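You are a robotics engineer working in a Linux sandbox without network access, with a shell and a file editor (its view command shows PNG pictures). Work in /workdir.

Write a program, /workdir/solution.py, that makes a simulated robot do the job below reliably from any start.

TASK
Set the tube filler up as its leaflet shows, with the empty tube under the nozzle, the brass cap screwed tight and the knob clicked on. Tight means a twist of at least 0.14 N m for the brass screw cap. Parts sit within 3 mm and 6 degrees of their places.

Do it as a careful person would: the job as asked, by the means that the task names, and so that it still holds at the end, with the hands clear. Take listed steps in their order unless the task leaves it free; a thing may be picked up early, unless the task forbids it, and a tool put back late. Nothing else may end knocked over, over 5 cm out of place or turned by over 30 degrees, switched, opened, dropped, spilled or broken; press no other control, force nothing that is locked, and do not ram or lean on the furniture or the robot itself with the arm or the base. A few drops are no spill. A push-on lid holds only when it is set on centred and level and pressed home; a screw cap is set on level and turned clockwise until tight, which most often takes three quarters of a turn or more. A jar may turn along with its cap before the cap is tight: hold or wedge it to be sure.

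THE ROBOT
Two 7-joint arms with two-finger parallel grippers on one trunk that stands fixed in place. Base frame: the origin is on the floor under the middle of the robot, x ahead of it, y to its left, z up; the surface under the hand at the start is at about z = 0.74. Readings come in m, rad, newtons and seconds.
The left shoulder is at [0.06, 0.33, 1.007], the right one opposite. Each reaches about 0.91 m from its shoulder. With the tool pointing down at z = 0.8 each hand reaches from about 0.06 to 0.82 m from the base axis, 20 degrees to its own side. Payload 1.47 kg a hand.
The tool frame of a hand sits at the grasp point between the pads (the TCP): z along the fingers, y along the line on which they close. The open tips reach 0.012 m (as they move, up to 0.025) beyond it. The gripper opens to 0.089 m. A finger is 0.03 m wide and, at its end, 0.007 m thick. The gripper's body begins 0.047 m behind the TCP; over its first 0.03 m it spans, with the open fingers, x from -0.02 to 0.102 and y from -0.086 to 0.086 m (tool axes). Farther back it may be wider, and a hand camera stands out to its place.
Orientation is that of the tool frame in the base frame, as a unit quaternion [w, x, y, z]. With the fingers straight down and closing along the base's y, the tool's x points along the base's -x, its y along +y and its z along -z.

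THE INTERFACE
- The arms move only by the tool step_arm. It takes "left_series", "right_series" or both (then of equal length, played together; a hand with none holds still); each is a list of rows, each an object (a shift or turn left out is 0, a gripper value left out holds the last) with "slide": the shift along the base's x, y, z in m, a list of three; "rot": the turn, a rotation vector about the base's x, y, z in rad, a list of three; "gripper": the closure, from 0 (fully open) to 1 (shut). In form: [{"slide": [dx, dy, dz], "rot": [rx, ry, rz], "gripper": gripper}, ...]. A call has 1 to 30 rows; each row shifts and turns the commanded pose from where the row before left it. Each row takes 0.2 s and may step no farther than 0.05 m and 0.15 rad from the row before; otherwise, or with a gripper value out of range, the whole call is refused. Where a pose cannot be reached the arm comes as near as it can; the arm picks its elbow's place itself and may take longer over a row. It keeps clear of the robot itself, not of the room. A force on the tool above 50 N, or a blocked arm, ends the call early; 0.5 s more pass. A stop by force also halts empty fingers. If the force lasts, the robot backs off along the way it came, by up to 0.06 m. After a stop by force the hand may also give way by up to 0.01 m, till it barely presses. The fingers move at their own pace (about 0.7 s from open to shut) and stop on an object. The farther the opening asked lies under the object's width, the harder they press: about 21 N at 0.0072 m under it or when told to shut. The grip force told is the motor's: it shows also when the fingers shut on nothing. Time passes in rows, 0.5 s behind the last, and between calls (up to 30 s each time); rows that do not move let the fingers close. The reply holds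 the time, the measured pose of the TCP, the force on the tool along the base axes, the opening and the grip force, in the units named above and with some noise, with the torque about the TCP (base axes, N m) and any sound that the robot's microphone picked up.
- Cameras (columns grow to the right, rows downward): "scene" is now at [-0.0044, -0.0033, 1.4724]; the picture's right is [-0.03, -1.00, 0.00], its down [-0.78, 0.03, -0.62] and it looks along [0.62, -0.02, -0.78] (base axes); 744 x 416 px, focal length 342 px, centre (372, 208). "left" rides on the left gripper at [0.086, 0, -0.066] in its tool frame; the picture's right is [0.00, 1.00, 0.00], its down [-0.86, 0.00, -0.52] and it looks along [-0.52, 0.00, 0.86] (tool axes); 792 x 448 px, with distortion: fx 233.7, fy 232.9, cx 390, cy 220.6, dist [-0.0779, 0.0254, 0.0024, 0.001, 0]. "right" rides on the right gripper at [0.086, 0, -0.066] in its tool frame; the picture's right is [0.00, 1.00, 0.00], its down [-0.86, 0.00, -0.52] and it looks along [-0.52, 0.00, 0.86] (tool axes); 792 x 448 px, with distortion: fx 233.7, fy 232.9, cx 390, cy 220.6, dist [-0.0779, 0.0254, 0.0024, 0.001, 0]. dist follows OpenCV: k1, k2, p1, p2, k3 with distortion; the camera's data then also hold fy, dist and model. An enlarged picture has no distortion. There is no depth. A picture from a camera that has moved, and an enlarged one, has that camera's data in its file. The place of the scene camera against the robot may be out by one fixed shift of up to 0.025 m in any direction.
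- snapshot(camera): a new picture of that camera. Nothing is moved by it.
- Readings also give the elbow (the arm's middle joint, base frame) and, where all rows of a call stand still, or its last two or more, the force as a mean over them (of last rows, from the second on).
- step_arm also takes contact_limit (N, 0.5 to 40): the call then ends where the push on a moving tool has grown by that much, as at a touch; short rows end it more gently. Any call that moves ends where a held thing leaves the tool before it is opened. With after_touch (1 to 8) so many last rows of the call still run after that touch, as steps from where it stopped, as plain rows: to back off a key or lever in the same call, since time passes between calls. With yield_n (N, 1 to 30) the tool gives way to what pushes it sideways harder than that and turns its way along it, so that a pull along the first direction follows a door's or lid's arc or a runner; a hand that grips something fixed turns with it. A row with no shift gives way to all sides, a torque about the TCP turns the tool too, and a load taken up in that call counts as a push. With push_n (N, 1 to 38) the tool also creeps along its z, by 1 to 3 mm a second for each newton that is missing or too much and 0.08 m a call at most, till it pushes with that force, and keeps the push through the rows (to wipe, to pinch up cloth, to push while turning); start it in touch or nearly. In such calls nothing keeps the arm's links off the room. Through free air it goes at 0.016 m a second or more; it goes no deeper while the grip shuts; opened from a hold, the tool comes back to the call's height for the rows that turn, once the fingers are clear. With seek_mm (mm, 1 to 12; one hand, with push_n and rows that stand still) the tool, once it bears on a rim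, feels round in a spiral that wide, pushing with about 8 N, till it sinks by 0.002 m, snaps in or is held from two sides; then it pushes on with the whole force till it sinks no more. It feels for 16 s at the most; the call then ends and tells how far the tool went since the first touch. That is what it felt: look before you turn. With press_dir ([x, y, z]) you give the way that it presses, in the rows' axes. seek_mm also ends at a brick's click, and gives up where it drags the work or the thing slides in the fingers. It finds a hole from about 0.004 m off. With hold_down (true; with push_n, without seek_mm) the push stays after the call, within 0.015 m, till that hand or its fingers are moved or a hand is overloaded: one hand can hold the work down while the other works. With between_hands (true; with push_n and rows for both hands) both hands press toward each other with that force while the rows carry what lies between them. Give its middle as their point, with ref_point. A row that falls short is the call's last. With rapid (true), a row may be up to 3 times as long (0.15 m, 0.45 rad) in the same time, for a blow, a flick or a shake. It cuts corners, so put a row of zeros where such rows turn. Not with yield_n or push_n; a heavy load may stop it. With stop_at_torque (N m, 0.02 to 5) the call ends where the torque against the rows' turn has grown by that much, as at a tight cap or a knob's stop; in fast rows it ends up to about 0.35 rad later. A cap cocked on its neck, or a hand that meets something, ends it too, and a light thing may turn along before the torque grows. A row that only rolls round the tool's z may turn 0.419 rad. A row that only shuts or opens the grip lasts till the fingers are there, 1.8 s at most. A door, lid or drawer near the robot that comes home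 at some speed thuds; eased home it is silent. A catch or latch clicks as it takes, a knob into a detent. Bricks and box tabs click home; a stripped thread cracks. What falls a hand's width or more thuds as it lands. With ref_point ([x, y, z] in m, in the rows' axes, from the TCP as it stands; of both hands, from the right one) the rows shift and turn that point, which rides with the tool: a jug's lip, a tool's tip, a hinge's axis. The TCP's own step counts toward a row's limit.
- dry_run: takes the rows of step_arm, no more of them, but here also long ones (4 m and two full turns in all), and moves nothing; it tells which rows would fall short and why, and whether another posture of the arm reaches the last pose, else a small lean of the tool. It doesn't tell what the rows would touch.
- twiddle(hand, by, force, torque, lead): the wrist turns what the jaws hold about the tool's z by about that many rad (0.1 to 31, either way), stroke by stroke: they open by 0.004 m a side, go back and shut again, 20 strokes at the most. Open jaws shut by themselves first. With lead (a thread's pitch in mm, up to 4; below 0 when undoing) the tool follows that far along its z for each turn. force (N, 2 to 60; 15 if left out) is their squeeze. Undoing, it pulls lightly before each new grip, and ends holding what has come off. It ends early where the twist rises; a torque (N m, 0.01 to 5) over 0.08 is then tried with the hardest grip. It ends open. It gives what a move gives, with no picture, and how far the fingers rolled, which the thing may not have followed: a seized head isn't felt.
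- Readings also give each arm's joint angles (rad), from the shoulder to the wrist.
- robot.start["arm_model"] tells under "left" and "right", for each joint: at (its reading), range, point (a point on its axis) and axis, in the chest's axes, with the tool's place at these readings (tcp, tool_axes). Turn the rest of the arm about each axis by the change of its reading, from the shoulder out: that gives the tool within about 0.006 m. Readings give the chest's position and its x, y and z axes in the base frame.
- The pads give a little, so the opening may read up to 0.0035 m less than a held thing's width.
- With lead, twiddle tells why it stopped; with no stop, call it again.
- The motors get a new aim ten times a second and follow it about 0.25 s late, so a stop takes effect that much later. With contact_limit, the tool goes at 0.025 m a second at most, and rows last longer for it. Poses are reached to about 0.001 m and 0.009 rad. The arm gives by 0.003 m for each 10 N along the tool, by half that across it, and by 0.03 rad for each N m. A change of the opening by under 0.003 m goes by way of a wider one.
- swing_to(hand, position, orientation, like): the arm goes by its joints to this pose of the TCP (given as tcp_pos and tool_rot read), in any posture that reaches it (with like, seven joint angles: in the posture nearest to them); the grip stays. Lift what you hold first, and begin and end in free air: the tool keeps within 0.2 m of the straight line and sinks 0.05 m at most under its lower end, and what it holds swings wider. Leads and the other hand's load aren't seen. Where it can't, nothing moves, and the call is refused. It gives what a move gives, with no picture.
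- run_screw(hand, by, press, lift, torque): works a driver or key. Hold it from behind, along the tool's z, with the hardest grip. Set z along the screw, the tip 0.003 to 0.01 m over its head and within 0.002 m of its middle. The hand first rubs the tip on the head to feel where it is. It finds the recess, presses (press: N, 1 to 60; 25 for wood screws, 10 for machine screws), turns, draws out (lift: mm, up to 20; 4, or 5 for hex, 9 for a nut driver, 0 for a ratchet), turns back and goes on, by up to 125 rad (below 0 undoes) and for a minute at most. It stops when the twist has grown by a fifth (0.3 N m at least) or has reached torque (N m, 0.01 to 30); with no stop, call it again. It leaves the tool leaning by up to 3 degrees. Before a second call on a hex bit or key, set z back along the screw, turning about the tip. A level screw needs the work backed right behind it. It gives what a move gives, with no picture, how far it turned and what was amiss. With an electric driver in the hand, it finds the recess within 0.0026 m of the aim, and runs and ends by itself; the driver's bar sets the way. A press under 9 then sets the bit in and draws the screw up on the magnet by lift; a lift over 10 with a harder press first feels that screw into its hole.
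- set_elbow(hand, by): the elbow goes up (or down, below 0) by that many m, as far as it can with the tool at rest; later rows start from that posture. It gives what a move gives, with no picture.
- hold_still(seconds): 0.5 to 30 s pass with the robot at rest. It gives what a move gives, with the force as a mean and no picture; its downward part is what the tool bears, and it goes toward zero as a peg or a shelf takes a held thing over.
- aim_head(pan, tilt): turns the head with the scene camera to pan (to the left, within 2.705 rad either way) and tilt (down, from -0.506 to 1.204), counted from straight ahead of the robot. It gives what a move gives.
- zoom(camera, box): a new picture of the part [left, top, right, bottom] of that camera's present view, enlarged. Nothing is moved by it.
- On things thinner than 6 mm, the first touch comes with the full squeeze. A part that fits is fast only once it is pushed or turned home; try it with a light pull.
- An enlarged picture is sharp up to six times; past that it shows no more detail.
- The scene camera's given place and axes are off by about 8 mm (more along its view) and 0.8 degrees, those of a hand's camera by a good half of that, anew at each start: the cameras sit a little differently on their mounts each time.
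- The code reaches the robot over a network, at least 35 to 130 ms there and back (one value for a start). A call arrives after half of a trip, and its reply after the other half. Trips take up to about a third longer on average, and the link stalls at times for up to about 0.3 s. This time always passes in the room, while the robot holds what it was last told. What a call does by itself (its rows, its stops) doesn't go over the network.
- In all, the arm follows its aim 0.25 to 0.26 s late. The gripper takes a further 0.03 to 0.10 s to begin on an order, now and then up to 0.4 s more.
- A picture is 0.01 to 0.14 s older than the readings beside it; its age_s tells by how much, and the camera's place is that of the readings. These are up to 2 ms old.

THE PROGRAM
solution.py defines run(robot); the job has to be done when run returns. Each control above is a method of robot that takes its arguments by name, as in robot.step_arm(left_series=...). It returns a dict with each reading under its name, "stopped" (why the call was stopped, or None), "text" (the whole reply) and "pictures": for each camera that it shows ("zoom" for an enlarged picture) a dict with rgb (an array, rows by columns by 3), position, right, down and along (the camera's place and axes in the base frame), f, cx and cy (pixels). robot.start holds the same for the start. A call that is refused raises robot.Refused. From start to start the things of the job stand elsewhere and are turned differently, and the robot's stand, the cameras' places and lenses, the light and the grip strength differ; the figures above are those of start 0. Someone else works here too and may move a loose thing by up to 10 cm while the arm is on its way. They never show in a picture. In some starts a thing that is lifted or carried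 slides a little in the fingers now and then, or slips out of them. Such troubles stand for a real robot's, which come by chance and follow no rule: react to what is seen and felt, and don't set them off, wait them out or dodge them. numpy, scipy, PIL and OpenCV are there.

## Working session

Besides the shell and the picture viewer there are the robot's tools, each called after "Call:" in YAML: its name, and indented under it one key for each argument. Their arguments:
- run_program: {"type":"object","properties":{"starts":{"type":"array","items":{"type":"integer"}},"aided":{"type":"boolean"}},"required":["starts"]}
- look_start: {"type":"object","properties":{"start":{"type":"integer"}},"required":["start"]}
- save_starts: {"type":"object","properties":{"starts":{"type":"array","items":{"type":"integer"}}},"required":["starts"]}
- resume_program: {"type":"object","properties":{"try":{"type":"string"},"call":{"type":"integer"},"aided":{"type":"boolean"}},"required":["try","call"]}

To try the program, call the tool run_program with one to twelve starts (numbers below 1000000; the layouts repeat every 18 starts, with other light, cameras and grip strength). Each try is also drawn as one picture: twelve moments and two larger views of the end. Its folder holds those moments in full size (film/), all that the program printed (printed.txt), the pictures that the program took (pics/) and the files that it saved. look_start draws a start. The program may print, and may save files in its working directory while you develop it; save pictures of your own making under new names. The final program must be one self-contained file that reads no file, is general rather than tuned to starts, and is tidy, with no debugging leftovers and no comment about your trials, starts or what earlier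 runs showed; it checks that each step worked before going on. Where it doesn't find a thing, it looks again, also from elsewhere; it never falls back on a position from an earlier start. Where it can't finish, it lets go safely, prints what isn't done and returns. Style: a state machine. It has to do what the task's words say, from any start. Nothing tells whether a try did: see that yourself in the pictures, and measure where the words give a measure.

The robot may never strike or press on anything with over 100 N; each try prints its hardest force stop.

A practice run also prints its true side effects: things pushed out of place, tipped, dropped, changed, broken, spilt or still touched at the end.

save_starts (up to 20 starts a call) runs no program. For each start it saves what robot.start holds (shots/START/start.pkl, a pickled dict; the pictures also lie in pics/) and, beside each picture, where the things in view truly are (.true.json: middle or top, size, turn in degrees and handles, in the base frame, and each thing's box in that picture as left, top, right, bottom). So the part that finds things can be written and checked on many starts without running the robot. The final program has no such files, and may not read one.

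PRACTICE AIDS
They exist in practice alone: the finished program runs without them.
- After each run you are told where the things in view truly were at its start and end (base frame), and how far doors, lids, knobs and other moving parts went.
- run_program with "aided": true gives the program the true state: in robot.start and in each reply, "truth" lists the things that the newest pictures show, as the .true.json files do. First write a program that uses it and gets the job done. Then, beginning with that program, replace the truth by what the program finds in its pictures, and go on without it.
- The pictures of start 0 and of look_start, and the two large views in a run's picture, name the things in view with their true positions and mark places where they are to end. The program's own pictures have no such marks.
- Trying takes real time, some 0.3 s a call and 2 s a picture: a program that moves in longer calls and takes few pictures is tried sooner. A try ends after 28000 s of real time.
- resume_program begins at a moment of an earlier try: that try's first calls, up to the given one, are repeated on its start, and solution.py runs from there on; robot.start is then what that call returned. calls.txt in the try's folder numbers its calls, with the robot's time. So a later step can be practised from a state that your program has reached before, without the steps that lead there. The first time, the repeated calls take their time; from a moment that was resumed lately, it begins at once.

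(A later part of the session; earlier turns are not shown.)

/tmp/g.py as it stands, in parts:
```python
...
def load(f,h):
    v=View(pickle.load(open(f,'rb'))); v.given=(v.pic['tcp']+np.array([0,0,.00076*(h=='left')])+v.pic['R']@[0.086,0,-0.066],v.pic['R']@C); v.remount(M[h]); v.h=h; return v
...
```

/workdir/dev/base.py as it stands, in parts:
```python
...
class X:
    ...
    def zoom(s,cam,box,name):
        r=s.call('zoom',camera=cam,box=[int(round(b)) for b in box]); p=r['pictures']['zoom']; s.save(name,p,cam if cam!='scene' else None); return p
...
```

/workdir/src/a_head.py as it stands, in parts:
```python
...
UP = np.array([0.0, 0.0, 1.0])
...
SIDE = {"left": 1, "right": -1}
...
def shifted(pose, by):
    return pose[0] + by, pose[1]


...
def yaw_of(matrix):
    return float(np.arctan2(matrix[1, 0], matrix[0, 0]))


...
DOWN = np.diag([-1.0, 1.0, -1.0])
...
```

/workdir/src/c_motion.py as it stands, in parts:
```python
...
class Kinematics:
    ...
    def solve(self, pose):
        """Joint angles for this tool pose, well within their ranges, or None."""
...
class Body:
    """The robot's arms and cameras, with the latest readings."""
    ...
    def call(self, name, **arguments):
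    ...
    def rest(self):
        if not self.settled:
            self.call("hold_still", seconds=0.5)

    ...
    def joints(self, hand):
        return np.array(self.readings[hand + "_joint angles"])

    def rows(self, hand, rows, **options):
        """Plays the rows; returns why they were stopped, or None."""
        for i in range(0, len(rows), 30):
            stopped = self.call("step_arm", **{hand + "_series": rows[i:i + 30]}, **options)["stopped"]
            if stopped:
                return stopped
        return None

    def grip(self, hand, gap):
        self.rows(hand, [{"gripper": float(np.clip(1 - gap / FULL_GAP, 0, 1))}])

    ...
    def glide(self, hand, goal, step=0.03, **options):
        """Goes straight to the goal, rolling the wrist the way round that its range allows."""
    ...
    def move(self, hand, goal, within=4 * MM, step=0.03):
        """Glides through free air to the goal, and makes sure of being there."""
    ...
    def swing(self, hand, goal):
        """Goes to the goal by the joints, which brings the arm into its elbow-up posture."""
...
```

```bash
cd /workdir; cat src/c_motion.py src/d_plan.py
```

```text
# ---------------------------------------------------------------- moving

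class Trouble(Exception):
    """A step did not go as planned."""


class Kinematics:
    """The joints of one arm, to tell which poses it reaches with its elbow up."""

    def __init__(self, model, chest):
        self.at, self.range = np.array(model["at"]), np.array(model["range"])
        self.points = np.array(model["point"]) @ chest[1].T + chest[0]
        self.axes = unit(model["axis"]) @ chest[1].T
        self.tool = compose(chest, (np.array(model["tcp"]), Rotation.from_matrix(np.array(model["tool_axes"]).T).as_matrix()))
        self.shoulder = self.points[0]

    def chain(self, q):
        """The tool's pose, and each joint's place and axis."""
        pose, points, axes = (np.zeros(3), np.eye(3)), [], []
        for point, axis, R in zip(self.points, self.axes, turn(self.axes * (q - self.at)[:, None])):
            points.append(pose[0] + pose[1] @ point)
            axes.append(pose[1] @ axis)
            pose = compose(pose, (point - R @ point, R))
        return compose(pose, self.tool), np.array(points), np.array(axes)

    def forward(self, q):
        pose, points, axes = self.chain(q)
        return pose, np.c_[np.cross(axes, pose[0] - points), 0.3 * axes].T

    def forearm(self, q):
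        points = self.chain(q)[1]
        return np.linspace(points[5], points[3], 5)[:4]

    def bearing(self, point):
        return float(np.arctan2(*(point - self.shoulder)[1::-1]))

    def solve(self, pose):
        """Joint angles for this tool pose, well within their ranges, or None."""
        if length(pose[0] - 0.247 * pose[1][:, 2] - self.shoulder) > 0.725:
            return None
        q = np.array([self.axes[0, 2] * self.bearing(pose[0]), 0.3, 0, 1.5, 0, 1.2, 0])
        (_, R), slope = self.forward(q)
        q[6] = np.sign(slope[3:, 6] @ R[:, 2]) * rotvec(R.T @ pose[1])[2]
        free = [0, 1, 3, 4, 5, 6]
        for _ in range(30):
            (p, R), slope = self.forward(q)
            miss = np.r_[pose[0] - p, 0.3 * rotvec(pose[1] @ R.T)]
            if length(miss) < 5e-4:
                q[[4, 6]] = wrap(q[[4, 6]])
                margin = np.array([0.2, 0.2, 0.2, 0.2, 0.2, 0.2, 0.25])
                inside = np.all((q > self.range[:, 0] + margin) & (q < self.range[:, 1] - margin))
                return q if inside and q[3] > 0.65 else None
            J = slope[:, free]
            step = J.T @ np.linalg.solve(J @ J.T + 2e-4 * np.eye(6), miss)
            q[free] += step * min(1, 0.5 / np.abs(step).max())
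        return None


class Body:
    """The robot's arms and cameras, with the latest readings."""

    def __init__(self, robot):
        self.robot = robot
        self.readings = robot.start
        chest = np.array(robot.start["chest position"]), np.array(robot.start["chest axes"]).T
        self.arms = {hand: Kinematics(robot.start["arm_model"][hand], chest) for hand in SIDE}
        self.lenses = dict(robot.start["pictures"])
        self.mounts = {camera: np.zeros(6) for camera in self.lenses}
        self.settled = False

    def call(self, name, **arguments):
        try:
            reply = getattr(self.robot, name)(**arguments)
        except self.robot.Refused as reason:
            raise Trouble(f"{name} was refused: {reason}") from None
        if "left_tcp_pos" in reply:
            self.readings = reply
            self.settled = name == "hold_still"
        return reply

    def rest(self):
        if not self.settled:
            self.call("hold_still", seconds=0.5)

    def pose(self, hand):
        w, x, y, z = self.readings[hand + "_tool_rot"]
        return np.array(self.readings[hand + "_tcp_pos"]), Rotation.from_quat([x, y, z, w]).as_matrix()

    def gap(self, hand):
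        return self.readings[hand + "_finger_gap"]

    def force(self, hand):
        return np.array(self.readings[hand + "_ft_force"])

    def joints(self, hand):
        return np.array(self.readings[hand + "_joint angles"])

    def rows(self, hand, rows, **options):
        """Plays the rows; returns why they were stopped, or None."""
        for i in range(0, len(rows), 30):
            stopped = self.call("step_arm", **{hand + "_series": rows[i:i + 30]}, **options)["stopped"]
            if stopped:
                return stopped
        return None

    def grip(self, hand, gap):
        self.rows(hand, [{"gripper": float(np.clip(1 - gap / FULL_GAP, 0, 1))}])

    def shift(self, hand, by, step=0.01, **options):
        n = int(np.ceil(length(by) / step + 1e-9))
        return self.rows(hand, [{"slide": (np.asarray(by) / n).tolist()}] * n, **options)

    def glide(self, hand, goal, step=0.03, **options):
        """Goes straight to the goal, rolling the wrist the way round that its range allows."""
        p, R = self.pose(hand)
        change = Rotation.from_matrix(R.T @ goal[1]).as_quat()
        roll = wrap(2 * np.arctan2(change[2], change[3]))
        lean = rotvec(R.T @ goal[1] @ spin(-roll))
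        if abs(roll) > 1.0:
            arm = self.arms[hand]
            sense = np.sign(arm.axes[6] @ arm.tool[1][:, 2])
            q = arm.solve(goal)
            wanted = sense * ((0 if q is None else q[6]) - self.joints(hand)[6])
            roll += 2 * np.pi * round((wanted - roll) / (2 * np.pi))
        n = int(np.ceil(max(length(goal[0] - p) / step, np.hypot(roll, length(lean)) / 0.11, 1)))
        t = np.arange(n + 1) / n
        if n > 2:
            t = np.r_[0, 0.3 / n, (np.arange(1, n + 1) - 0.15) / n, 1]
        way = [R @ turn(lean * s) @ spin(roll * s) for s in t]
        return self.rows(hand, [{"slide": ((goal[0] - p) * dt).tolist(), "rot": rotvec(b @ a.T).tolist()}
                                for dt, a, b in zip(np.diff(t), way, way[1:])], **options)

    def miss(self, hand, goal):
        p, R = self.pose(hand)
        return max(length(goal[0] - p), 0.08 * length(rotvec(goal[1] @ R.T)))

    def move(self, hand, goal, within=4 * MM, step=0.03):
        """Glides through free air to the goal, and makes sure of being there."""
        for _ in range(4):
            stopped = self.glide(hand, goal, step)
            if stopped and "held thing" not in stopped:
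                raise Trouble(f"the {hand} hand was stopped: {stopped}")
            if self.miss(hand, goal) < within:
                return
        if self.miss(hand, goal) > max(within, 2 * MM):
            raise Trouble(f"the {hand} hand does not reach its aim")

    def swing(self, hand, goal):
        """Goes to the goal by the joints, which brings the arm into its elbow-up posture."""
        q = self.arms[hand].solve(goal)
        x, y, z, w = Rotation.from_matrix(goal[1]).as_quat()
        try:
            self.call("swing_to", hand=hand, position=goal[0].tolist(), orientation=[w, x, y, z],
                      **({} if q is None else {"like": q.tolist()}))
        except Trouble:
            pass
        if self.miss(hand, goal) > 4 * MM:
            self.move(hand, goal)

    def camera_pose(self, camera, picture=None):
        if camera in SIDE:
            return compose(self.pose(camera), HAND_CAMERA)
        picture = picture or self.lenses[camera]
        axes = np.array([picture[k] for k in ("right", "down", "along")]).T
        return np.array(picture["position"]), Rotation.from_matrix(axes).as_matrix()

    def look(self, camera, points):
        """An enlarged picture that takes in these points."""
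        if camera in SIDE:
            self.rest()
        lens = self.lenses[camera]
        size = np.array(lens["rgb"].shape[1::-1])
        uv = View(lens, self.camera_pose(camera), self.mounts[camera]).project(np.asarray(points))
        low, high = np.clip(uv.min(0), 0, size), np.clip(uv.max(0), 0, size)
        half = size * max(((high - low) / size).max(), 1 / 6) / 2
        middle = np.clip((low + high) / 2, half, size - half)
        box = np.round(np.r_[middle - half, middle + half]).astype(int).tolist()
        picture = self.call("zoom", camera=camera, box=box)["pictures"]["zoom"]
        blockers = [(fingers(self.gap(camera)) + HAND_BODY, self.pose(camera))] if camera in SIDE else []
        return View(picture, self.camera_pose(camera, picture), self.mounts[camera], blockers)

    def look_at(self, camera, thing, pose, margin):
        box = Block(thing.skin.min(0) / MM, thing.skin.max(0) / MM).corners() @ pose[1].T + pose[0]
        if thing.round:
            box = thing.skin[::7] @ pose[1].T + pose[0]
        return self.look(camera, np.vstack([box + d for d in lattice(*around((0, 0), margin), 2 * margin)]))


# ---------------------------------------------------------------- planning

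@dataclass
class Grasp:
    hand: str
    tool: tuple
    held: tuple
    opening: float


def holding(part, yaw, pitch):
    """The tool's pose in the part's frame, gripping it from above with this yaw and pitch."""
    R = spin(yaw) @ turn([0, pitch, 0]) @ DOWN
    aside = -np.clip(pitch * 30, -7, 7) * MM
    level = part.tips + (15 * MM - abs(aside)) * abs(np.sin(pitch))
    return UP * level - R @ [aside, 0, finger_reach(part.width)], R


def between(a, b, t):
    return a[0] + (b[0] - a[0]) * t, a[1] @ turn(rotvec(a[1].T @ b[1]) * t)


class Room:
    """Where the things stand, and how much room that leaves for a hand."""

    def __init__(self, body):
        self.body = body
        self.where = {}
        self.table = TABLE_Z
        self.clutter = np.zeros((0, 3))

    def cloud(self, without=()):
        return np.vstack([self.clutter] + [thing.skin @ R.T + p for thing, (p, R) in self.where.items()
                                           if thing not in without])

    def clearance(self, cloud, tool, gap, joints=None, hand=None):
        """The least distance of the hand from the table and the cloud, up to 3 cm."""
        p, R = tool
        local = (cloud - p) @ R
        least = 0.03
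        for block in fingers(gap) + HAND_BODY + CAMERA_BODY:
            near = local[block.inside(local, least)]
            least = min(least, (block.corners() @ R[2]).min() + p[2] - self.table + 2 * MM,
                        block.distance(near).min(initial=1))
        if joints is not None:
            for centre in self.body.arms[hand].forearm(joints):
                least = min(least, np.linalg.norm(cloud - centre, axis=1).min(initial=1) - 0.06)
        return least

    def passage(self, hand, way, gap, cloud, load=None):
        """The least clearance along a way of tool poses; -1 if the arm does not reach all of it."""
        least = 0.03
        for a, b in zip(way, way[1:]):
            q = self.body.arms[hand].solve(b)
            if q is None:
                return -1
            least = min(least, self.clearance(cloud, b, gap, q, hand))
            n = int(max(length(b[0] - a[0]) / 0.02, length(rotvec(a[1].T @ b[1])) / 0.2)) + 1
            for t in np.arange(1, n) / n:
                tool = between(a, b, t)
                least = min(least, self.clearance(cloud, tool, gap))
                if load:
                    p, R = compose(tool, load[1])
                    box = Block(load[0].skin.min(0) / MM, load[0].skin.max(0) / MM)
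                    least = min(least, box.distance((cloud - p) @ R).min(initial=1))
        return least

    def raised(self, hand, pose, level):
        """The pose lifted to a level, and drawn back toward the shoulder as far as the reach asks."""
        arm = self.body.arms[hand]
        back = unit((arm.shoulder - pose[0]) * (1, 1, 0))
        for by in np.arange(0, 0.2, 0.02):
            high = shifted(pose, UP * max(level - pose[0][2], 0) + back * by)
            if arm.solve(high) is not None:
                break
        return high

    def way(self, hand, goal, load=None):
        """Tool poses that lead up, across and down to the goal."""
        start, gap = self.body.pose(hand), self.body.gap(hand)
        cloud = self.cloud([load[0]] if load else [])
        best = None
        for level in np.arange(max(start[0][2], goal[0][2]), 1.16, 0.03):
            way = [start, self.raised(hand, start, level), self.raised(hand, goal, level), goal]
            across = [way[1], way[2]]
            if length(rotvec(start[1].T @ goal[1])) > 1.5:
                across = [(between(*across, t)[0], R) for R in (start[1], goal[1]) for t in (0, 1)]
            room = min(self.passage(hand, way, gap, cloud, load) + 0.015, self.passage(hand, way[1:3], gap, cloud, load))
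            if best is None or room > best[0] + 2 * MM:
                best = room, way
            if room > 0.022:
                break
        if best is None or best[0] < 0.012:
            raise Trouble(f"there is no clear way for the {hand} hand")
        return [b for a, b in zip(best[1], best[1][1:]) if length(a[0] - b[0]) + length(a[1] - b[1]) > 1e-4]

    def vantage(self, hand, target, distance, yaw, lean=0.0):
        """A tool pose whose camera faces the target, leaning outward as far as the reach asks."""
        arm, cloud = self.body.arms[hand], self.cloud()
        outward = np.cross(unit((target - arm.shoulder) * (1, 1, 0)), UP)
        for farther in (0, 0.03, 0.06, 0.1):
            for more in (0, 0.15, 0.3, 0.45, 0.6):
                R = turn(outward * (lean + more)) @ spin(yaw) @ DOWN
                tool = target - R @ (HAND_CAMERA[1][:, 2] * (distance + farther) + HAND_CAMERA[0]), R
                q = arm.solve(tool)
                if q is not None and self.clearance(cloud, tool, FULL_GAP, q, hand) > 0.015:
                    return tool
        return None

    def placing(self, hand, part, held, goal, drop, yaw_near):
        """The best (merit, pose of the part) for lowering it by drop onto goal, over all its turns."""
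        arm, cloud = self.body.arms[hand], self.cloud([part])
        cloud = cloud[np.linalg.norm(cloud - goal[0], axis=1) < 0.3]
        best = None
        for angle in np.arange(0, 2 * np.pi, np.pi / 12 if part.round else np.pi):
            pose = goal[0], goal[1] @ spin(angle)
            tool = compose(pose, invert(held))
            q, high = arm.solve(tool), arm.solve(shifted(tool, UP * drop))
            if q is None or high is None:
                continue
            room = min(self.clearance(cloud, tool, part.width + 0.012, q, hand),
                       self.clearance(cloud, shifted(tool, UP * drop / 2), part.width + 0.012))
            merit = (min(room, 0.012) / MM - 0.7 * abs(wrap(yaw_of(tool[1] @ DOWN) - yaw_near))
                     - 4 * max(abs(q[6]) - 2.2, 0) - 5 * max(1.0 - high[3], 0))
            if room > -1.0 * MM and (best is None or merit > best[0]):
                best = merit, pose
        return best

    def grasps(self, part, hands=tuple(SIDE)):
        """The possible grasps of the part where it stands, the best first."""
        pose, cloud = self.where[part], self.cloud([part])
        cloud = cloud[np.linalg.norm(cloud - pose[0], axis=1) < 0.3]
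        found = []
        for pitch in (0, 0.15, -0.15, 0.3, -0.3, 0.45, -0.45, 0.6, -0.6):
            if found and max(f[0] for f in found) > 12 - 22 * abs(pitch):
                break
            for hand in hands:
                arm = self.body.arms[hand]
                for yaw in np.arange(0, 2 * np.pi, np.pi / 12) if part.round else (np.pi / 2, -np.pi / 2):
                    relative = holding(part, yaw, pitch)
                    tool = compose(pose, relative)
                    over = shifted(tool, -tool[1][:, 2] * 0.05 + UP * 0.02)
                    q, high = arm.solve(tool), arm.solve(over)
                    if q is None or high is None:
                        continue
                    options = []
                    for spare in (0.018, 0.010):
                        opening = part.width + spare
                        room = min(self.clearance(cloud, tool, opening, q, hand),
                                   self.clearance(cloud, between(tool, over, 0.4), opening),
                                   self.clearance(cloud, over, opening))
                        options.append((min(room, 0.012) / MM + 200 * (spare - 0.018), room, opening))
                    merit, room, opening = max(options)
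                    merit -= (22 * abs(pitch) + 4 * max(abs(q[6]) - 2.2, 0) + 5 * max(1.0 - high[3], 0)
                              + 0.5 * abs(abs(q[6]) - 1.4) + 3 * length(tool[0] - arm.shoulder) - 1.5)
                    if room > 1.5 * MM:
                        found.append((merit, Grasp(hand, tool, invert(relative), opening)))
        return [g for _, g in sorted(found, key=lambda f: -f[0])]
```

```bash
cd /workdir; cat dev/e5.py dev/tools.py build.sh
```

```text
import pickle, time
LOG=open('log.txt','w')
np.set_printoptions(precision=2,suppress=True,linewidth=200)
def log(*a): print(*a,file=LOG,flush=True)
def stances(th,z):
    z+=0.012*(th is YOKE)+0.004*(th is TUBE)
    return [(UP*z,spin(a)) for a in (np.arange(0,np.pi*(2 if th is RACK else 1),0.1) if not th.round else [0])]
def run(robot):
    b=Body(robot); room=Room(b); N=[0]
    def keep(tag,v,items):
        img=v.rgb.copy()
        for th,pose,bl in items:
            p,t,seen=outline(v,th,pose,64,bl)
            for u in np.round(v.project(p[seen])).astype(int): img[u[1],u[0]]=(0,255,0)
        N[0]+=1; cv2.imwrite(f'v{N[0]:03d}_{tag.replace(" ","_")}.png',img[...,::-1])
        pickle.dump(dict(rgb=v.rgb,f=v.f,cx=v.centre[0]+.5,cy=v.centre[1]+.5,pose=(v.eye,v.R),readings={k:x for k,x in b.readings.items() if k!='pictures'},items=[(t.name,p) for t,p,_ in items]),open(f'v{N[0]:03d}_{tag.replace(" ","_")}.pkl','wb'))
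    def st(h,tag):
        r=b.readings; log('   ',tag,r['clock'],np.array(r[h+'_tcp_pos'])*1000,'F',r[h+'_ft_force'],'T',r[h+'_wrist_torque'],'gap',r[h+'_finger_gap'],r[h+'_grasp_force'],r['stopped'] and r['stopped'][:70],[l for l in r['text'].split('\n') if not l.startswith(('left','right','chest','head','clock'))])
    def parked(h): return np.array([0.28,0.52*SIDE[h],1.02]),spin(SIDE[h]*1.57)@DOWN
    def travel(h,goal,load=None):
        for w in room.way(h,goal,load): b.move(h,w)
    def park(h):
        travel(h,parked(h)); b.swing(h,parked(h))
    for h in SIDE: b.swing(h,parked(h))
    b.call('aim_head',pan=0,tilt=0.92)
    b.lenses['scene']=b.call('snapshot',camera='scene')['pictures']['scene']
    def survey(things):
        v=b.look('scene',[(x,y,z) for x in (0.3,0.85) for y in (-0.35,0.42) for z in (0.74,0.80)])
        for th in things:
            room.where[th]=search(v,th,stances(th,room.table),WORK_AREA)[0][1]
        keep('survey',v,[(t,room.where[t],()) for t in things]); return v
    sv=survey([BASE,RACK,YOKE,SOCKET,NOZZLE,BARREL,PISTON,CAP,KNOB])
    room.where[TUBE]=compose(room.where[RACK],(np.array([0,.032,.004]),np.eye(3)))
    ests=[]
    for h in SIDE:
        views=[];poses=[]
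        for yaw,lean in ((0.3,0),(1.9,0.3),(3.1,0)):
            base=room.where[BASE]
            travel(h,room.vantage(h,base[0]+UP*0.04,0.225,SIDE[h]*yaw,lean))
            v=b.look_at(h,BASE,base,0.04 if not views and not ests else 0.012)
            s,pose=search(v,BASE,[(UP*room.table,base[1]@spin(a)) for a in (-.06,0,.06)],around(base[0],0.05),keep=1)[0]
            pose=settle(v,BASE,pose,[3*MM]*3+[0.01]*3,3*MM)
            log(h,'cal',s,score(v,BASE,pose),pose[0]*1000); views.append(v); poses.append(pose); room.where[BASE]=(pose[0]*[1,1,0]+UP*room.table,spin(yaw_of(pose[1])))
        A=np.vstack([np.c_[-v.R,np.eye(3)] for v in views]+[np.diag([.2,.2,.2,0,0,.3])]); y=np.r_[np.concatenate([p[0] for p in poses]),0,0,0,0,0,.3*TABLE_Z]
        z=np.linalg.lstsq(A,y,rcond=None)[0]
        def scene(x):
            for v in views: v.remount(x[:6])
            return [(v,BASE,(x[6:9],spin(x[9])),()) for v in views]
        x=fit(scene,np.r_[z[:3],0,0,0,z[3:],yaw_of(poses[-1][1])],[3*MM]*3+[.01]*3+[3*MM,3*MM,.3*MM,.02],[8,6,5,4,3,3,2,2,1.5,1.5])
        log(h,'mount',x*1000,[score(v,t,p) for v,t,p,_ in scene(x)]); b.mounts[h]=x[:6]; ests.append(x[6:]); room.where[BASE]=(x[6:9],spin(x[9]))
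        for v in views: keep('cal',v,[(BASE,room.where[BASE],())])
        park(h)
    e=np.mean(ests,0); base=room.where[BASE]=(e[:3],spin(e[3])); room.table=e[2]
    pose=search(sv,BASE,[(UP*room.table,base[1])],around(base[0],0.06),keep=1)[0][1]
    b.mounts['scene'][:3]=(base[0]-pose[0])@sv.R; log('scene',b.mounts['scene']*1000)
    survey([RACK,YOKE,SOCKET,NOZZLE,BARREL,PISTON,CAP,KNOB])
    room.where[TUBE]=compose(room.where[RACK],(np.array([0,.032,.004]),np.eye(3)))
    done=[BASE]
    for part in PARTS:
        log('=====',part.name,b.readings['clock'],time.process_time())
        for attempt in range(3):
            seat=(base[0]+UP*part.seat,base[1])
            drop=part.entry-part.seat+0.02
            for g in room.grasps(part):
                if room.placing(g.hand,part,g.held,seat,drop,0): break
            h=g.hand; log('grasp',h,g.tool[0],'yaw',yaw_of(g.tool[1]@DOWN),'lean',np.arccos(-g.tool[1][2,2]),g.opening)
            b.grip(h,g.opening)
            travel(h,shifted(g.tool,-g.tool[1][:,2]*0.05+UP*0.02))
            v=b.look_at(h,part,room.where[part],0.02)
            p0=room.where[part]
            bl=[(RACK.solids,room.where[RACK])] if part is TUBE else []
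            v.blockers+=bl
            H=search(v,part,[(UP*p0[0][2],p0[1])],around(p0[0],0.02),keep=1,grid=2*MM)
            if H: keep('hover '+part.name,v,[(part,H[0][1],())])
            if H and H[0][0]>0.4: break
            log('not there',H); park(h); survey([part])
        s,pose=H[0]; log('hover',s,pose[0]*1000,(pose[0]-p0[0])*1000,'3dof',(settle(v,part,pose,[2*MM]*3+[0,0,0],MM)[0]-pose[0])*1000)
        if part.round: pose=(pose[0],p0[1])
        room.where[part]=pose; tool=compose(pose,invert(g.held))
        b.move(h,shifted(tool,-tool[1][:,2]*0.035),within=1*MM); st(h,'over')
        b.glide(h,tool,step=0.005,contact_limit=4); st(h,'down'); log('    miss',(b.pose(h)[0]-tool[0])*1000)
        v=b.look_at(h,part,pose,0.008); v.blockers+=bl
        p2=settle(v,part,pose,[2*MM,2*MM,0,0,0,0.03*(not part.round)],1.5*MM); keep('down '+part.name,v,[(part,p2,())])
        log('at',score(v,part,p2),(p2[0]-pose[0])*1000,'3dof',(settle(v,part,p2,[2*MM]*3+[0,0,0],MM)[0]-p2[0])*1000)
        tool=compose(p2,invert(g.held))
        if b.miss(h,tool)>0.6*MM: b.glide(h,tool); log('    miss',(b.pose(h)[0]-tool[0])*1000)
        b.grip(h,part.width-0.009); b.rest(); st(h,'shut')
        v=b.look_at(h,part,pose,0.008); v.blockers+=bl
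        p3=settle(v,part,p2,[2*MM,2*MM,0,0,0,0.03*(not part.round)],1.5*MM); keep('shut '+part.name,v,[(part,p3,())])
        held=compose(invert(b.pose(h)),p3); log('held',score(v,part,p3),held[0]*1000,'plan',g.held[0]*1000)
        b.shift(h,UP*(0.045 if part is TUBE else 0.02),step=0.008); b.move(h,shifted(b.pose(h),-tool[1][:,2]*0.03)); st(h,'lifted')
        del room.where[part]
        merit,seat=room.placing(h,part,held,seat,drop,yaw_of(b.pose(h)[1]@DOWN))
        tool=compose(seat,invert(held)); log('place yaw',yaw_of(tool[1]@DOWN),merit)
        travel(h,shifted(tool,UP*drop),(part,held))
        b.move(h,shifted(tool,UP*(drop-0.008)),within=1*MM); b.rest(); st(h,'above')
        now=compose(b.pose(h),held)
        v=b.look(h,np.vstack([part.skin@now[1].T+now[0]+d for d in lattice(*around((0,0),.012),.024)]+[base[0]+UP*part.seat+lattice(*around((0,0),.035),.07)]))
        for sp in ([2*MM]*3+[0,0,0],[2*MM]*3+[.05,.05,0.03*(not part.round)]):
            p4=settle(v,part,now,sp,1.5*MM); log('inhand',score(v,part,p4),(p4[0]-now[0])@b.pose(h)[1]*1000,np.degrees(rotvec(p4[1]@now[1].T)@b.pose(h)[1]))
        def scene(x): return [(v,t,shifted(room.where[t],x),[(part.solids,now)]+[(u.solids,room.where[u]) for u in done if u is not t]) for t in done]
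        x=fit(scene,np.zeros(3),[1*MM]*3,[6,4,3,2,1.5]); log('stack off',x*1000)
        keep('above '+part.name,v,[(part,now,())]+[i[1:] for i in scene(x)])
        aim=shifted(tool,(room.where[done[-1]][0]-base[0])*[1,1,0]*(part is not YOKE)*0)
        b.move(h,shifted(aim,UP*(part.entry-part.seat+0.003)),within=0.3*MM,step=0.004); log('    miss',(b.pose(h)[0]-aim[0])*1000)
        b.shift(h,-UP*(b.pose(h)[0][2]-aim[0][2]+0.008),step=0.003,contact_limit=5); st(h,'pushed')
        b.rest(); st(h,'rest')
        now=compose(b.pose(h),held); log('FOOT',(now[0]-base[0])*1000)
        if part is CAP: return
        b.grip(h,part.width+0.012); st(h,'open')
        room.where[part]=(now[0],seat[1])
        b.shift(h,-b.pose(h)[1][:,2]*0.055,step=0.01)
        v=b.look_at(h,part,room.where[part],0.02)
        bl=[(u.solids,room.where[u]) for u in done]
        p5=settle(v,part,room.where[part],[2*MM]*3+[0,0,0.03*(not part.round)],2*MM,bl); keep('placed '+part.name,v,[(part,p5,bl)])
        log('placed',score(v,part,p5,bl),(p5[0]-base[0])*1000)
        room.where[part]=p5
        done.append(part); park(h)
import sys,pickle,time,json,glob; sys.path.insert(0,'/workdir')
import importlib,types
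S=types.ModuleType('S'); sys.modules['S']=S
exec(compile(''.join(open(f).read() for f in sorted(glob.glob('/workdir/src/[a-z]_*.py'))),'/workdir/all.py','exec'),S.__dict__)
globals().update({k:v for k,v in S.__dict__.items() if not k.startswith('__')})
from PIL import Image
np.set_printoptions(precision=3,suppress=True,linewidth=200)
def truth(s):
    T={}
    for c in ['scene','left','right']:
        for t in json.load(open(f'/workdir/shots/{s%18}/pics/000_{c}.true.json'))['things']: T[t['name']]=np.array(t['centre'])
    T['empty tube']=T['empty paint tube']; T['base']=T['yoke']-[0.05,0.178,0]; T['rack']=T['empty tube']-[0,0.032,0]
    return T
def paint(img,view,thing,pose,col=(0,255,0),n=64,blockers=()):
    p,t,seen=outline(view,thing,pose,n,blockers)
    for u in np.round(view.project(p[seen])).astype(int): img[u[1],u[0]]=col
    return img
#!/bin/bash
cd /workdir; cat src/[a-z]_*.py "$@" > solution.py; python3 -c "import ast;ast.parse(open('solution.py').read())"
```

```bash
cd /workdir; cat mont.py; ls runs/008_start0/*.png | tail -5; python3 mont.py /tmp/m.png 3 0.62 runs/008_start0/v01[4-8]*.png runs/008_start0/v022*.png; tail -5 runs/008_start0/calls.txt; cat runs/008_start0/printed.txt
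```

```text
import sys
from PIL import Image
def mont(files,out,cols=2,scale=1.0):
    ims=[Image.open(f).convert('RGB') for f in files]
    ims=[i.resize((int(i.width*scale),int(i.height*scale)),Image.LANCZOS) for i in ims]
    w=max(i.width for i in ims);h=max(i.height for i in ims)
    M=Image.new('RGB',(w*cols,h*((len(ims)+cols-1)//cols)))
    for k,i in enumerate(ims): M.paste(i,(w*(k%cols),h*(k//cols)))
    M.save(out)
if __name__=='__main__':
    mont(sys.argv[4:],sys.argv[1],int(sys.argv[2]),float(sys.argv[3]))
runs/008_start0/v038_placed_piston.png
runs/008_start0/v039_hover_brass_screw_cap.png
runs/008_start0/v040_down_brass_screw_cap.png
runs/008_start0/v041_shut_brass_screw_cap.png
runs/008_start0/v042_above_brass_screw_cap.png
268 420.8 s step_arm
269 421.6 s step_arm
270 422.3 s step_arm
271 425.9 s step_arm
272 426.9 s hold_still
solution.py:882: RuntimeWarning: invalid value encountered in arccos
  h=g.hand; log('grasp',h,g.tool[0],'yaw',yaw_of(g.tool[1]@DOWN),'lean',np.arccos(-g.tool[1][2,2]),g.opening)
```

View /tmp/m.png

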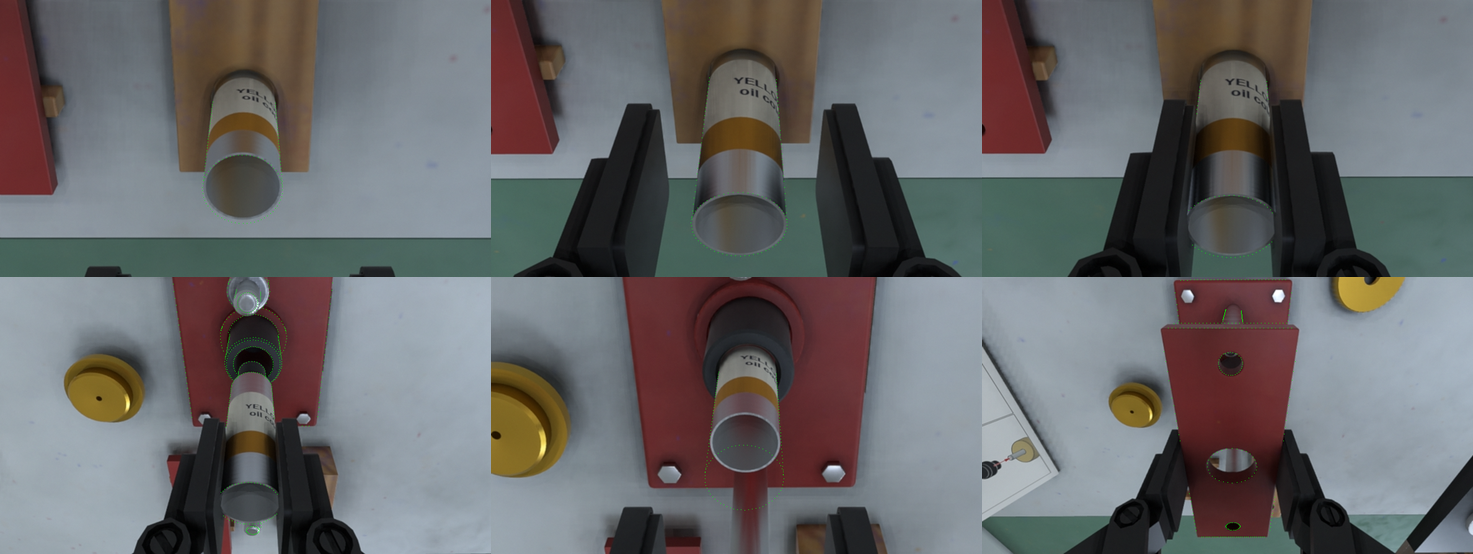

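```bash
cd /workdir; cat > dev/e6.py <<'EOF'
import numpy as np, cv2
def run(robot):
    print([k for k in robot.start.keys()])
    def show(tag,r):
        print(tag,[r.get(k) for k in ('clock','right_tcp_pos','right_tool_rot','right_ft_force','right_wrist_torque','right_finger_gap','right_grasp_force','right_joint angles')],r['stopped'],[l for l in r['text'].split('\n') if not l.startswith(('left','right','chest','head','clock'))])
    robot.snapshot(camera='right')
    robot.zoom(camera='scene',box=[300,60,440,180])
    for i in range(3):
        r=robot.twiddle(hand='right',by=4.0,force=20,torque=0.2,lead=2.0)
        show('tw',r)
        robot.snapshot(camera='right')
        robot.zoom(camera='scene',box=[300,60,440,180])
EOF
cp dev/e6.py solution.py
```

```text
(no output)
```

Call:
resume_program:
  try: "008_start0"
  call: 272

```text
start 0: the program ran to its end; ended at 480 s after 11 calls; force stops 0; side effects: none; picture: runs/009_start0/film.png
truly, at the start (base frame, m): tube socket middle [0.676, 0.144, 0.761], turned -179.0 degrees; empty paint tube middle [0.489, 0.252, 0.785], turned -90.0 degrees; yoke middle [0.584, 0.228, 0.756], turned -90.0 degrees; brass nozzle middle [0.636, 0.084, 0.76], turned 84.0 degrees; steel barrel middle [0.725, -0.079, 0.771], turned 121.0 degrees; piston middle [0.428, -0.157, 0.781], turned 27.0 degrees; brass screw cap middle [0.42, -0.032, 0.747], turned 75.0 degrees; palm knob middle [0.506, -0.084, 0.752], turned -19.0 degrees; brass-gear roll middle [0.527, -0.33, 0.774], turned -90.0 degrees; two-gear roll middle [0.599, -0.325, 0.774], turned -90.0 degrees
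truly, at the end (base frame, m): tube socket middle [0.534, 0.05, 0.775], turned 180.0 degrees; empty paint tube middle [0.534, 0.05, 0.8], turned -90.0 degrees; yoke middle [0.534, 0.05, 0.852], turned -90.0 degrees; brass nozzle middle [0.534, 0.05, 0.85], turned 129.0 degrees; steel barrel middle [0.533, 0.049, 0.893], turned -64.0 degrees; piston middle [0.534, 0.049, 0.912], turned 26.0 degrees; brass screw cap middle [0.533, 0.049, 0.923], turned 108.0 degrees; palm knob middle [0.506, -0.084, 0.752], turned -19.0 degrees; leaflet middle [0.88, 0.001, 0.873], turned -91.0 degrees; two-gear roll middle [0.599, -0.325, 0.774], turned -90.0 degrees; brass-gear roll middle [0.527, -0.33, 0.774], turned -90.0 degrees; black-gear roll middle [0.671, -0.322, 0.774], turned -90.0 degrees
['stopped', 'text', 'clock', 'left_tcp_pos', 'left_tool_rot', 'left_ft_force', 'left_mean force', 'left_wrist_torque', 'left_finger_gap', 'left_grasp_force', 'left_joint angles', 'left_elbow', 'right_tcp_pos', 'right_tool_rot', 'right_ft_force', 'right_mean force', 'right_wrist_torque', 'right_finger_gap', 'right_grasp_force', 'right_joint angles', 'right_elbow', 'chest position', 'chest axes', 'head pan, tilt', 'pictures', 'arm_model']
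tw [435.7, [0.5332, 0.0489, 0.9425], [0.001, -0.576, 0.818, 0.002], [0.2, 0.2, -0.1], [0.02, 0.04, -0.02], 0.0701, 0.1, [0.665, 0.483, 0.01, 1.461, -0.002, 1.196, 2.59]] None ['fingers rolled: 3.997', 'strokes: 2']
tw [462.1, [0.5335, 0.0494, 0.9418], [0.004, 0.982, 0.188, 0.001], [0.4, -1.2, -0.4], [0.01, -0.02, 0.0], 0.0701, 0.0, [0.447, 0.506, 0.305, 1.45, -0.166, 1.211, 0.396]] None ['fingers rolled: 3.997', 'strokes: 3']
tw [480.3, [0.533, 0.0501, 0.9404], [0.007, 0.973, -0.23, 0.001], [-0.2, 0.2, -0.5], [0.0, -0.03, 0.01], 0.0701, 0.1, [0.572, 0.501, 0.143, 1.443, -0.086, 1.213, 1.192]] None ['fingers rolled: 3.997', 'strokes: 3']
```

```bash
cd /workdir; cat > /tmp/t1.py <<'EOF'
from dev.tools import *
st=pickle.load(open('shots/0/start.pkl','rb'))
class R: start=st
b=Body(R)
print(b.arms['left'].range)
for hand in SIDE:
  for base in [(.534,.05),(.634,-.1),(.634,.1),(.534,-.1),(.534,.1)]:
    print(hand,base)
    for down in (1,-1):
      out=[]
      for a in (0,20,40,60,80,100):
        az=-SIDE[hand]*np.radians(a); z=np.array([np.cos(az),np.sin(az),0]); x=-UP*down
        pose=np.array([*base,.89]),np.c_[x,np.cross(z,x),z]
        q=b.arms[hand].solve(pose)
        out.append(f'{a}:{None if q is None else np.round(q,1)[[1,3,4,5,6]]}')
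      print('  ','down' if down>0 else 'up',*out)
EOF
PYTHONPATH=. python3 /tmp/t1.py
```

```text
Traceback (most recent call last):
  File "/tmp/t1.py", line 1, in <module>
    from dev.tools import *
  File "/workdir/dev/tools.py", line 4, in <module>
    exec(compile(''.join(open(f).read() for f in sorted(glob.glob('/workdir/src/[a-z]_*.py'))),'/workdir/all.py','exec'),S.__dict__)
    ~~~~^^^^^^^^^^^^^^^^^^^^^^^^^^^^^^^^^^^^^^^^^^^^^^^^^^^^^^^^^^^^^^^^^^^^^^^^^^^^^^^^^^^^^^^^^^^^^^^^^^^^^^^^^^^^^^^^^^^^^^^^^^^^
  File "/workdir/all.py", line 10, in <module>
ModuleNotFoundError: No module named 'cv2'
```

```bash
cd /workdir; echo $PYTHONPATH; PYTHONPATH=$PYTHONPATH:. python3 /tmp/t1.py
```

```text
[[-3.054  3.054]
 [-2.025  2.059]
 [-3.054  3.054]
 [-0.052  3.159]
 [-3.054  3.054]
 [-1.658  3.107]
 [-3.054  3.054]]
left (0.534, 0.05)
   down 0:[ 0.4  2.4 -2.3  1.3 -0.3] 20:[ 0.3  2.6 -2.8  1.3 -0.1] 40:[0.3 2.6 2.9 1.3 0.1] 60:[0.4 2.4 2.3 1.3 0.3] 80:[0.5 2.2 1.8 1.5 0.4] 100:[0.7 1.9 1.5 1.6 0.6]
   up 0:None 20:None 40:None 60:None 80:[ 0.5  2.2  1.8  1.5 -2.7] 100:[ 0.7  1.9  1.5  1.6 -2.6]
left (0.634, -0.1)
   down 0:[ 0.8  1.7 -2.2  1.2 -0.5] 20:[ 0.7  1.9 -2.7  1.  -0.3] 40:None 60:[0.7 1.8 2.5 1.1 0.3] 80:[0.8 1.6 2.  1.2 0.6] 100:[1.  1.2 1.7 1.5 0.8]
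   up 0:[ 0.8  1.7 -2.2  1.2  2.6] 20:None 40:[ 1.   1.7 -0.1 -1.2  0. ] 60:[ 0.7  1.8  2.5  1.1 -2.8] 80:[ 0.8  1.6  2.   1.2 -2.5] 100:[ 1.   1.2  1.7  1.5 -2.3]
left (0.634, 0.1)
   down 0:[ 0.5  2.3 -2.5  1.2 -0.2] 20:None 40:[0.5 2.3 2.6 1.2 0.2] 60:[0.6 2.1 2.1 1.3 0.4] 80:[0.7 1.8 1.7 1.5 0.6] 100:[1.  1.4 1.4 1.7 0.8]
   up 0:None 20:None 40:None 60:[ 0.6  2.1  2.1  1.3 -2.7] 80:[ 0.7  1.8  1.7  1.5 -2.5] 100:[ 1.   1.4  1.4  1.7 -2.4]
left (0.534, -0.1)
   down 0:[ 0.6  2.  -2.   1.3 -0.5] 20:[ 0.5  2.2 -2.5  1.2 -0.3] 40:None 60:[0.5 2.2 2.6 1.2 0.2] 80:[0.6 2.  2.1 1.3 0.4] 100:[0.8 1.7 1.7 1.5 0.6]
   up 0:[ 0.6  2.  -2.   1.3  2.7] 20:None 40:[ 0.9  2.1  0.1 -1.4 -0. ] 60:None 80:[ 0.6  2.   2.1  1.3 -2.7] 100:[ 0.8  1.7  1.7  1.5 -2.5]
left (0.534, 0.1)
   down 0:[ 0.3  2.5 -2.4  1.4 -0.2] 20:None 40:[0.3 2.6 2.7 1.3 0.1] 60:[0.4 2.5 2.1 1.4 0.3] 80:[0.5 2.2 1.7 1.5 0.4] 100:[0.7 1.9 1.4 1.7 0.6]
   up 0:None 20:None 40:None 60:None 80:[ 0.5  2.2  1.7  1.5 -2.7] 100:[ 0.7  1.9  1.4  1.7 -2.6]
right (0.534, 0.05)
   down 0:[ 0.5  2.1 -2.1  1.3 -0.4] 20:[ 0.4  2.3 -2.6  1.2 -0.2] 40:None 60:[0.4 2.3 2.5 1.2 0.2] 80:[0.6 2.1 2.  1.3 0.4] 100:[0.7 1.8 1.6 1.5 0.6]
   up 0:[ 0.5  2.1 -2.1  1.3  2.7] 20:None 40:None 60:None 80:[ 0.6  2.1  2.   1.3 -2.7] 100:[ 0.7  1.8  1.6  1.5 -2.5]
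right (0.634, -0.1)
   down 0:[ 0.5  2.3 -2.5  1.2 -0.2] 20:None 40:[0.5 2.3 2.6 1.2 0.2] 60:[0.6 2.1 2.1 1.3 0.4] 80:[0.7 1.8 1.7 1.5 0.6] 100:[1.  1.4 1.4 1.7 0.8]
   up 0:None 20:None 40:None 60:[ 0.6  2.1  2.1  1.3 -2.7] 80:[ 0.7  1.8  1.7  1.5 -2.6] 100:[ 1.   1.4  1.4  1.7 -2.4]
right (0.634, 0.1)
   down 0:[ 0.8  1.7 -2.2  1.2 -0.5] 20:[ 0.7  1.9 -2.7  1.  -0.3] 40:None 60:[0.7 1.8 2.5 1.1 0.3] 80:[0.8 1.6 2.  1.2 0.6] 100:[1.  1.2 1.7 1.5 0.8]
   up 0:[ 0.8  1.7 -2.2  1.2  2.6] 20:None 40:[ 1.   1.7 -0.1 -1.2  0. ] 60:[ 0.7  1.8  2.5  1.1 -2.8] 80:[ 0.8  1.6  2.   1.2 -2.5] 100:[ 1.   1.2  1.7  1.5 -2.3]
right (0.534, -0.1)
   down 0:[ 0.3  2.5 -2.4  1.4 -0.2] 20:None 40:[0.3 2.6 2.7 1.3 0.1] 60:[0.4 2.5 2.1 1.4 0.3] 80:[0.5 2.2 1.7 1.5 0.4] 100:[0.7 1.9 1.4 1.7 0.6]
   up 0:None 20:None 40:None 60:None 80:[ 0.5  2.2  1.7  1.5 -2.7] 100:[ 0.7  1.9  1.4  1.7 -2.6]
right (0.534, 0.1)
   down 0:[ 0.6  2.  -2.   1.3 -0.5] 20:[ 0.5  2.2 -2.5  1.2 -0.3] 40:None 60:[0.5 2.2 2.6 1.2 0.2] 80:[0.6 2.  2.1 1.3 0.4] 100:[0.8 1.7 1.7 1.5 0.6]
   up 0:[ 0.6  2.  -2.   1.3  2.7] 20:None 40:[ 0.9  2.1  0.1 -1.4 -0. ] 60:None 80:[ 0.6  2.   2.1  1.3 -2.7] 100:[ 0.8  1.7  1.7  1.5 -2.5]
```

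```bash
cd /workdir; cat > dev/e6.py <<'EOF'
np.set_printoptions(precision=3,suppress=True,linewidth=200)
def run(robot):
    b=Body(robot)
    def show(tag,h):
        r=b.readings
        print(tag,r['clock'],np.array(r[h+'_tcp_pos'])*1000,'yaw',round(np.degrees(yaw_of(b.pose(h)[1]@DOWN))),'F',r[h+'_ft_force'],'T',r[h+'_wrist_torque'],r[h+'_finger_gap'],r[h+'_grasp_force'],r['stopped'],[l for l in r['text'].split('\n') if not l.startswith(('left','right','chest','head','clock'))])
    b.grip('right',0.072)
    az=-np.radians(60); z=np.array([np.cos(az),np.sin(az),0]); x=-UP
    pose=np.array([.5338,.0497,.892])-z*0.008,np.c_[x,np.cross(z,x),z]
    b.grip('left',0.08)
    b.swing('left',shifted(pose,-z*0.1+UP*0.1)); show('swung','left'); print(b.joints('left'))
    b.move('left',shifted(pose,-z*0.05+UP*0.01)); show('near','left')
    b.glide('left',pose,step=0.005,contact_limit=4); show('at','left'); print(b.joints('left'))
    b.grip('left',0.035); b.rest(); show('shut','left')
    robot.snapshot(camera='left')
    robot.zoom(camera='scene',box=[250,40,450,200])
    for i in range(4):
        r=b.call('twiddle',hand='right',by=5.0,force=20,torque=0.2,lead=2.0)
        show('tw','right'); show('  ','left')
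        robot.snapshot(camera='right')
        if 'twist' in r['text'] or r['stopped']: break
    b.grip('right',0.04); b.rest(); show('shut','right')
    for i in range(10):
        b.rows('right',[{'rot':[0,0,-0.02]}]+[{}]*2); show('t','right'); show('  ','left')
        if abs(b.readings['right_wrist_torque'][2])>0.3: break
    robot.zoom(camera='scene',box=[250,40,450,200])
EOF
./build.sh dev/e6.py
```

```text
(no output)
```

Call:
resume_program:
  try: "008_start0"
  call: 272

```text
start 0: the program ran to its end; ended at 511 s after 25 calls; force stops 0; side effects: tf barrel is still touched; tf gland is still touched; picture: runs/010_start0/film.png
truly, at the start (base frame, m): tube socket middle [0.676, 0.144, 0.761], turned -179.0 degrees; empty paint tube middle [0.489, 0.252, 0.785], turned -90.0 degrees; yoke middle [0.584, 0.228, 0.756], turned -90.0 degrees; brass nozzle middle [0.636, 0.084, 0.76], turned 84.0 degrees; steel barrel middle [0.725, -0.079, 0.771], turned 121.0 degrees; piston middle [0.428, -0.157, 0.781], turned 27.0 degrees; brass screw cap middle [0.42, -0.032, 0.747], turned 75.0 degrees; palm knob middle [0.506, -0.084, 0.752], turned -19.0 degrees; brass-gear roll middle [0.527, -0.33, 0.774], turned -90.0 degrees; two-gear roll middle [0.599, -0.325, 0.774], turned -90.0 degrees
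truly, at the end (base frame, m): tube socket middle [0.534, 0.05, 0.775], turned 180.0 degrees; empty paint tube middle [0.534, 0.05, 0.8], turned -90.0 degrees; yoke middle [0.534, 0.05, 0.852], turned -90.0 degrees; brass nozzle middle [0.533, 0.05, 0.851], turned 130.0 degrees; steel barrel middle [0.533, 0.05, 0.893], turned 117.0 degrees; piston middle [0.533, 0.05, 0.912], turned 27.0 degrees; brass screw cap middle [0.533, 0.05, 0.922], turned 72.0 degrees; palm knob middle [0.506, -0.084, 0.752], turned -19.0 degrees; leaflet middle [0.88, 0.001, 0.873], turned -91.0 degrees; two-gear roll middle [0.599, -0.325, 0.774], turned -90.0 degrees; brass-gear roll middle [0.527, -0.33, 0.774], turned -90.0 degrees; black-gear roll middle [0.671, -0.322, 0.774], turned -90.0 degrees
.0 None []
tw 458.3 [532.8  50.2 941.5] yaw -167 F [-0.2, 0.4, 0.3] T [0.0, 0.01, 0.0] 0.0705 0.1 None ['fingers rolled: 4.992', 'strokes: 3']
   458.3 [529.1  56.3 891.4] yaw 176 F [-0.6, 0.8, 0.4] T [-0.03, 0.05, -0.02] 0.046 21.5 None ['fingers rolled: 4.992', 'strokes: 3']
tw 477.3 [532.7  49.4 940.5] yaw 87 F [0.0, 0.9, 0.4] T [0.01, 0.01, -0.01] 0.0705 0.1 None ['fingers rolled: 4.992', 'strokes: 3']
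   477.3 [529.7  56.5 891.4] yaw 176 F [0.2, -0.3, -0.7] T [-0.05, 0.03, -0.02] 0.046 21.2 None ['fingers rolled: 4.992', 'strokes: 3']
tw 500.7 [533.4  49.8 939.7] yaw 178 F [1.2, 0.5, -0.4] T [-0.04, -0.03, -0.01] 0.0699 0.1 the twist at the wrist rose to the torque asked for ['fingers rolled: 2.374', 'strokes: 3', 'stopped: the twist at the wrist rose to the torque asked for']
   500.7 [529.6  56.2 891.4] yaw 150 F [-0.1, 0.0, 0.4] T [-0.07, 0.08, -0.04] 0.046 20.6 the twist at the wrist rose to the torque asked for ['fingers rolled: 2.374', 'strokes: 3', 'stopped: the twist at the wrist rose to the torque asked for']
shut 502.9 [533.4  49.7 939.8] yaw 178 F [1.2, 0.2, 0.5] T [-0.02, -0.04, 0.01] 0.0552 20.9 None []
t 504.1 [533.3  49.8 939.8] yaw 177 F [-0.1, -1.0, 0.3] T [0.09, 0.01, 0.23] 0.0552 20.8 None []
   504.1 [529.6  56.3 891.4] yaw 150 F [-0.3, -0.1, -0.1] T [-0.2, 0.05, -0.17] 0.046 20.9 None []
t 505.2 [533.3  49.8 939.8] yaw 176 F [-0.6, -1.4, 0.2] T [0.08, 0.01, 0.17] 0.0552 21.0 None []
   505.2 [529.6  56.3 891.4] yaw 176 F [1.3, -0.1, 0.1] T [-0.17, 0.05, -0.17] 0.046 21.1 None []
t 506.3 [533.3  49.8 939.8] yaw 175 F [0.2, -0.2, 0.8] T [-0.11, -0.02, 0.25] 0.0552 20.8 None []
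   506.3 [529.6  56.3 891.4] yaw 176 F [0.7, 0.3, -0.3] T [0.09, 0.03, -0.26] 0.046 21.2 None []
t 507.5 [533.3  49.8 939.8] yaw 174 F [-0.3, 0.3, -0.4] T [-0.09, -0.02, 0.22] 0.0552 20.5 None []
   507.5 [529.5  56.3 891.4] yaw 150 F [-0.6, 0.6, 0.9] T [0.11, 0.0, -0.3] 0.046 20.8 None []
t 508.6 [533.3  49.8 939.8] yaw 173 F [0.5, 0.9, -0.4] T [0.01, 0.03, 0.25] 0.0552 21.0 None []
   508.6 [529.5  56.3 891.4] yaw 150 F [-0.2, 0.4, 0.3] T [0.06, 0.0, -0.24] 0.046 20.5 None []
t 509.8 [533.3  49.8 939.8] yaw 172 F [0.6, 0.3, -0.2] T [0.09, -0.03, 0.18] 0.0552 20.9 None []
   509.8 [529.5  56.3 891.4] yaw 176 F [0.3, 0.2, 0.0] T [-0.15, 0.04, -0.24] 0.046 21.0 None []
t 510.9 [533.2  49.7 939.7] yaw 171 F [-0.5, -0.7, 0.2] T [-0.03, 0.01, 0.39] 0.0552 20.9 None []
   510.9 [529.5  56.1 891.4] yaw 176 F [0.4, 0.4, 0.3] T [-0.02, 0.03, -0.38] 0.046 20.7 None []
```

```bash
cd /workdir; head -8 runs/010_start0/printed.txt; ls runs/010_start0/pics; python3 mont.py /tmp/m.png 3 0.62 runs/010_start0/pics/*.png
```

```text
swung 432.7 [480.2 142.8 992.2] yaw 150 F [-0.5, 0.2, 0.1] T [0.01, 0.0, 0.01] 0.0803 0.0 None []
[-0.094 -0.131  0.065  2.702  2.002  1.319  0.517]
near 434.4 [504.2 100.1 902.2] yaw 15 F [0.7, -0.2, 0.4] T [-0.02, -0.02, -0.03] 0.0803 0.1 None []
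at 437.6 [529.1  56.1 891.5] yaw 177 F [0.1, 0.4, -0.2] T [0.01, -0.02, 0.0] 0.0803 0.1 None []
[0.094 0.361 0.112 2.447 2.257 1.326 0.227]
shut 439.7 [529.2  56.2 891.4] yaw 177 F [0.2, -0.3, 0.3] T [0.0, 0.03, 0.01] 0.046 21.0 None []
tw 458.3 [532.8  50.2 941.5] yaw -167 F [-0.2, 0.4, 0.3] T [0.0, 0.01, 0.0] 0.0705 0.1 None ['fingers rolled: 4.992', 'strokes: 3']
   458.3 [529.1  56.3 891.4] yaw 176 F [-0.6, 0.8, 0.4] T [-0.03, 0.05, -0.02] 0.046 21.5 None ['fingers rolled: 4.992', 'strokes: 3']
320_left.json
320_left.png
321_zoom.json
321_zoom.png
324_right.json
324_right.png
326_right.json
326_right.png
329_right.json
329_right.png
339_zoom.json
339_zoom.png
```

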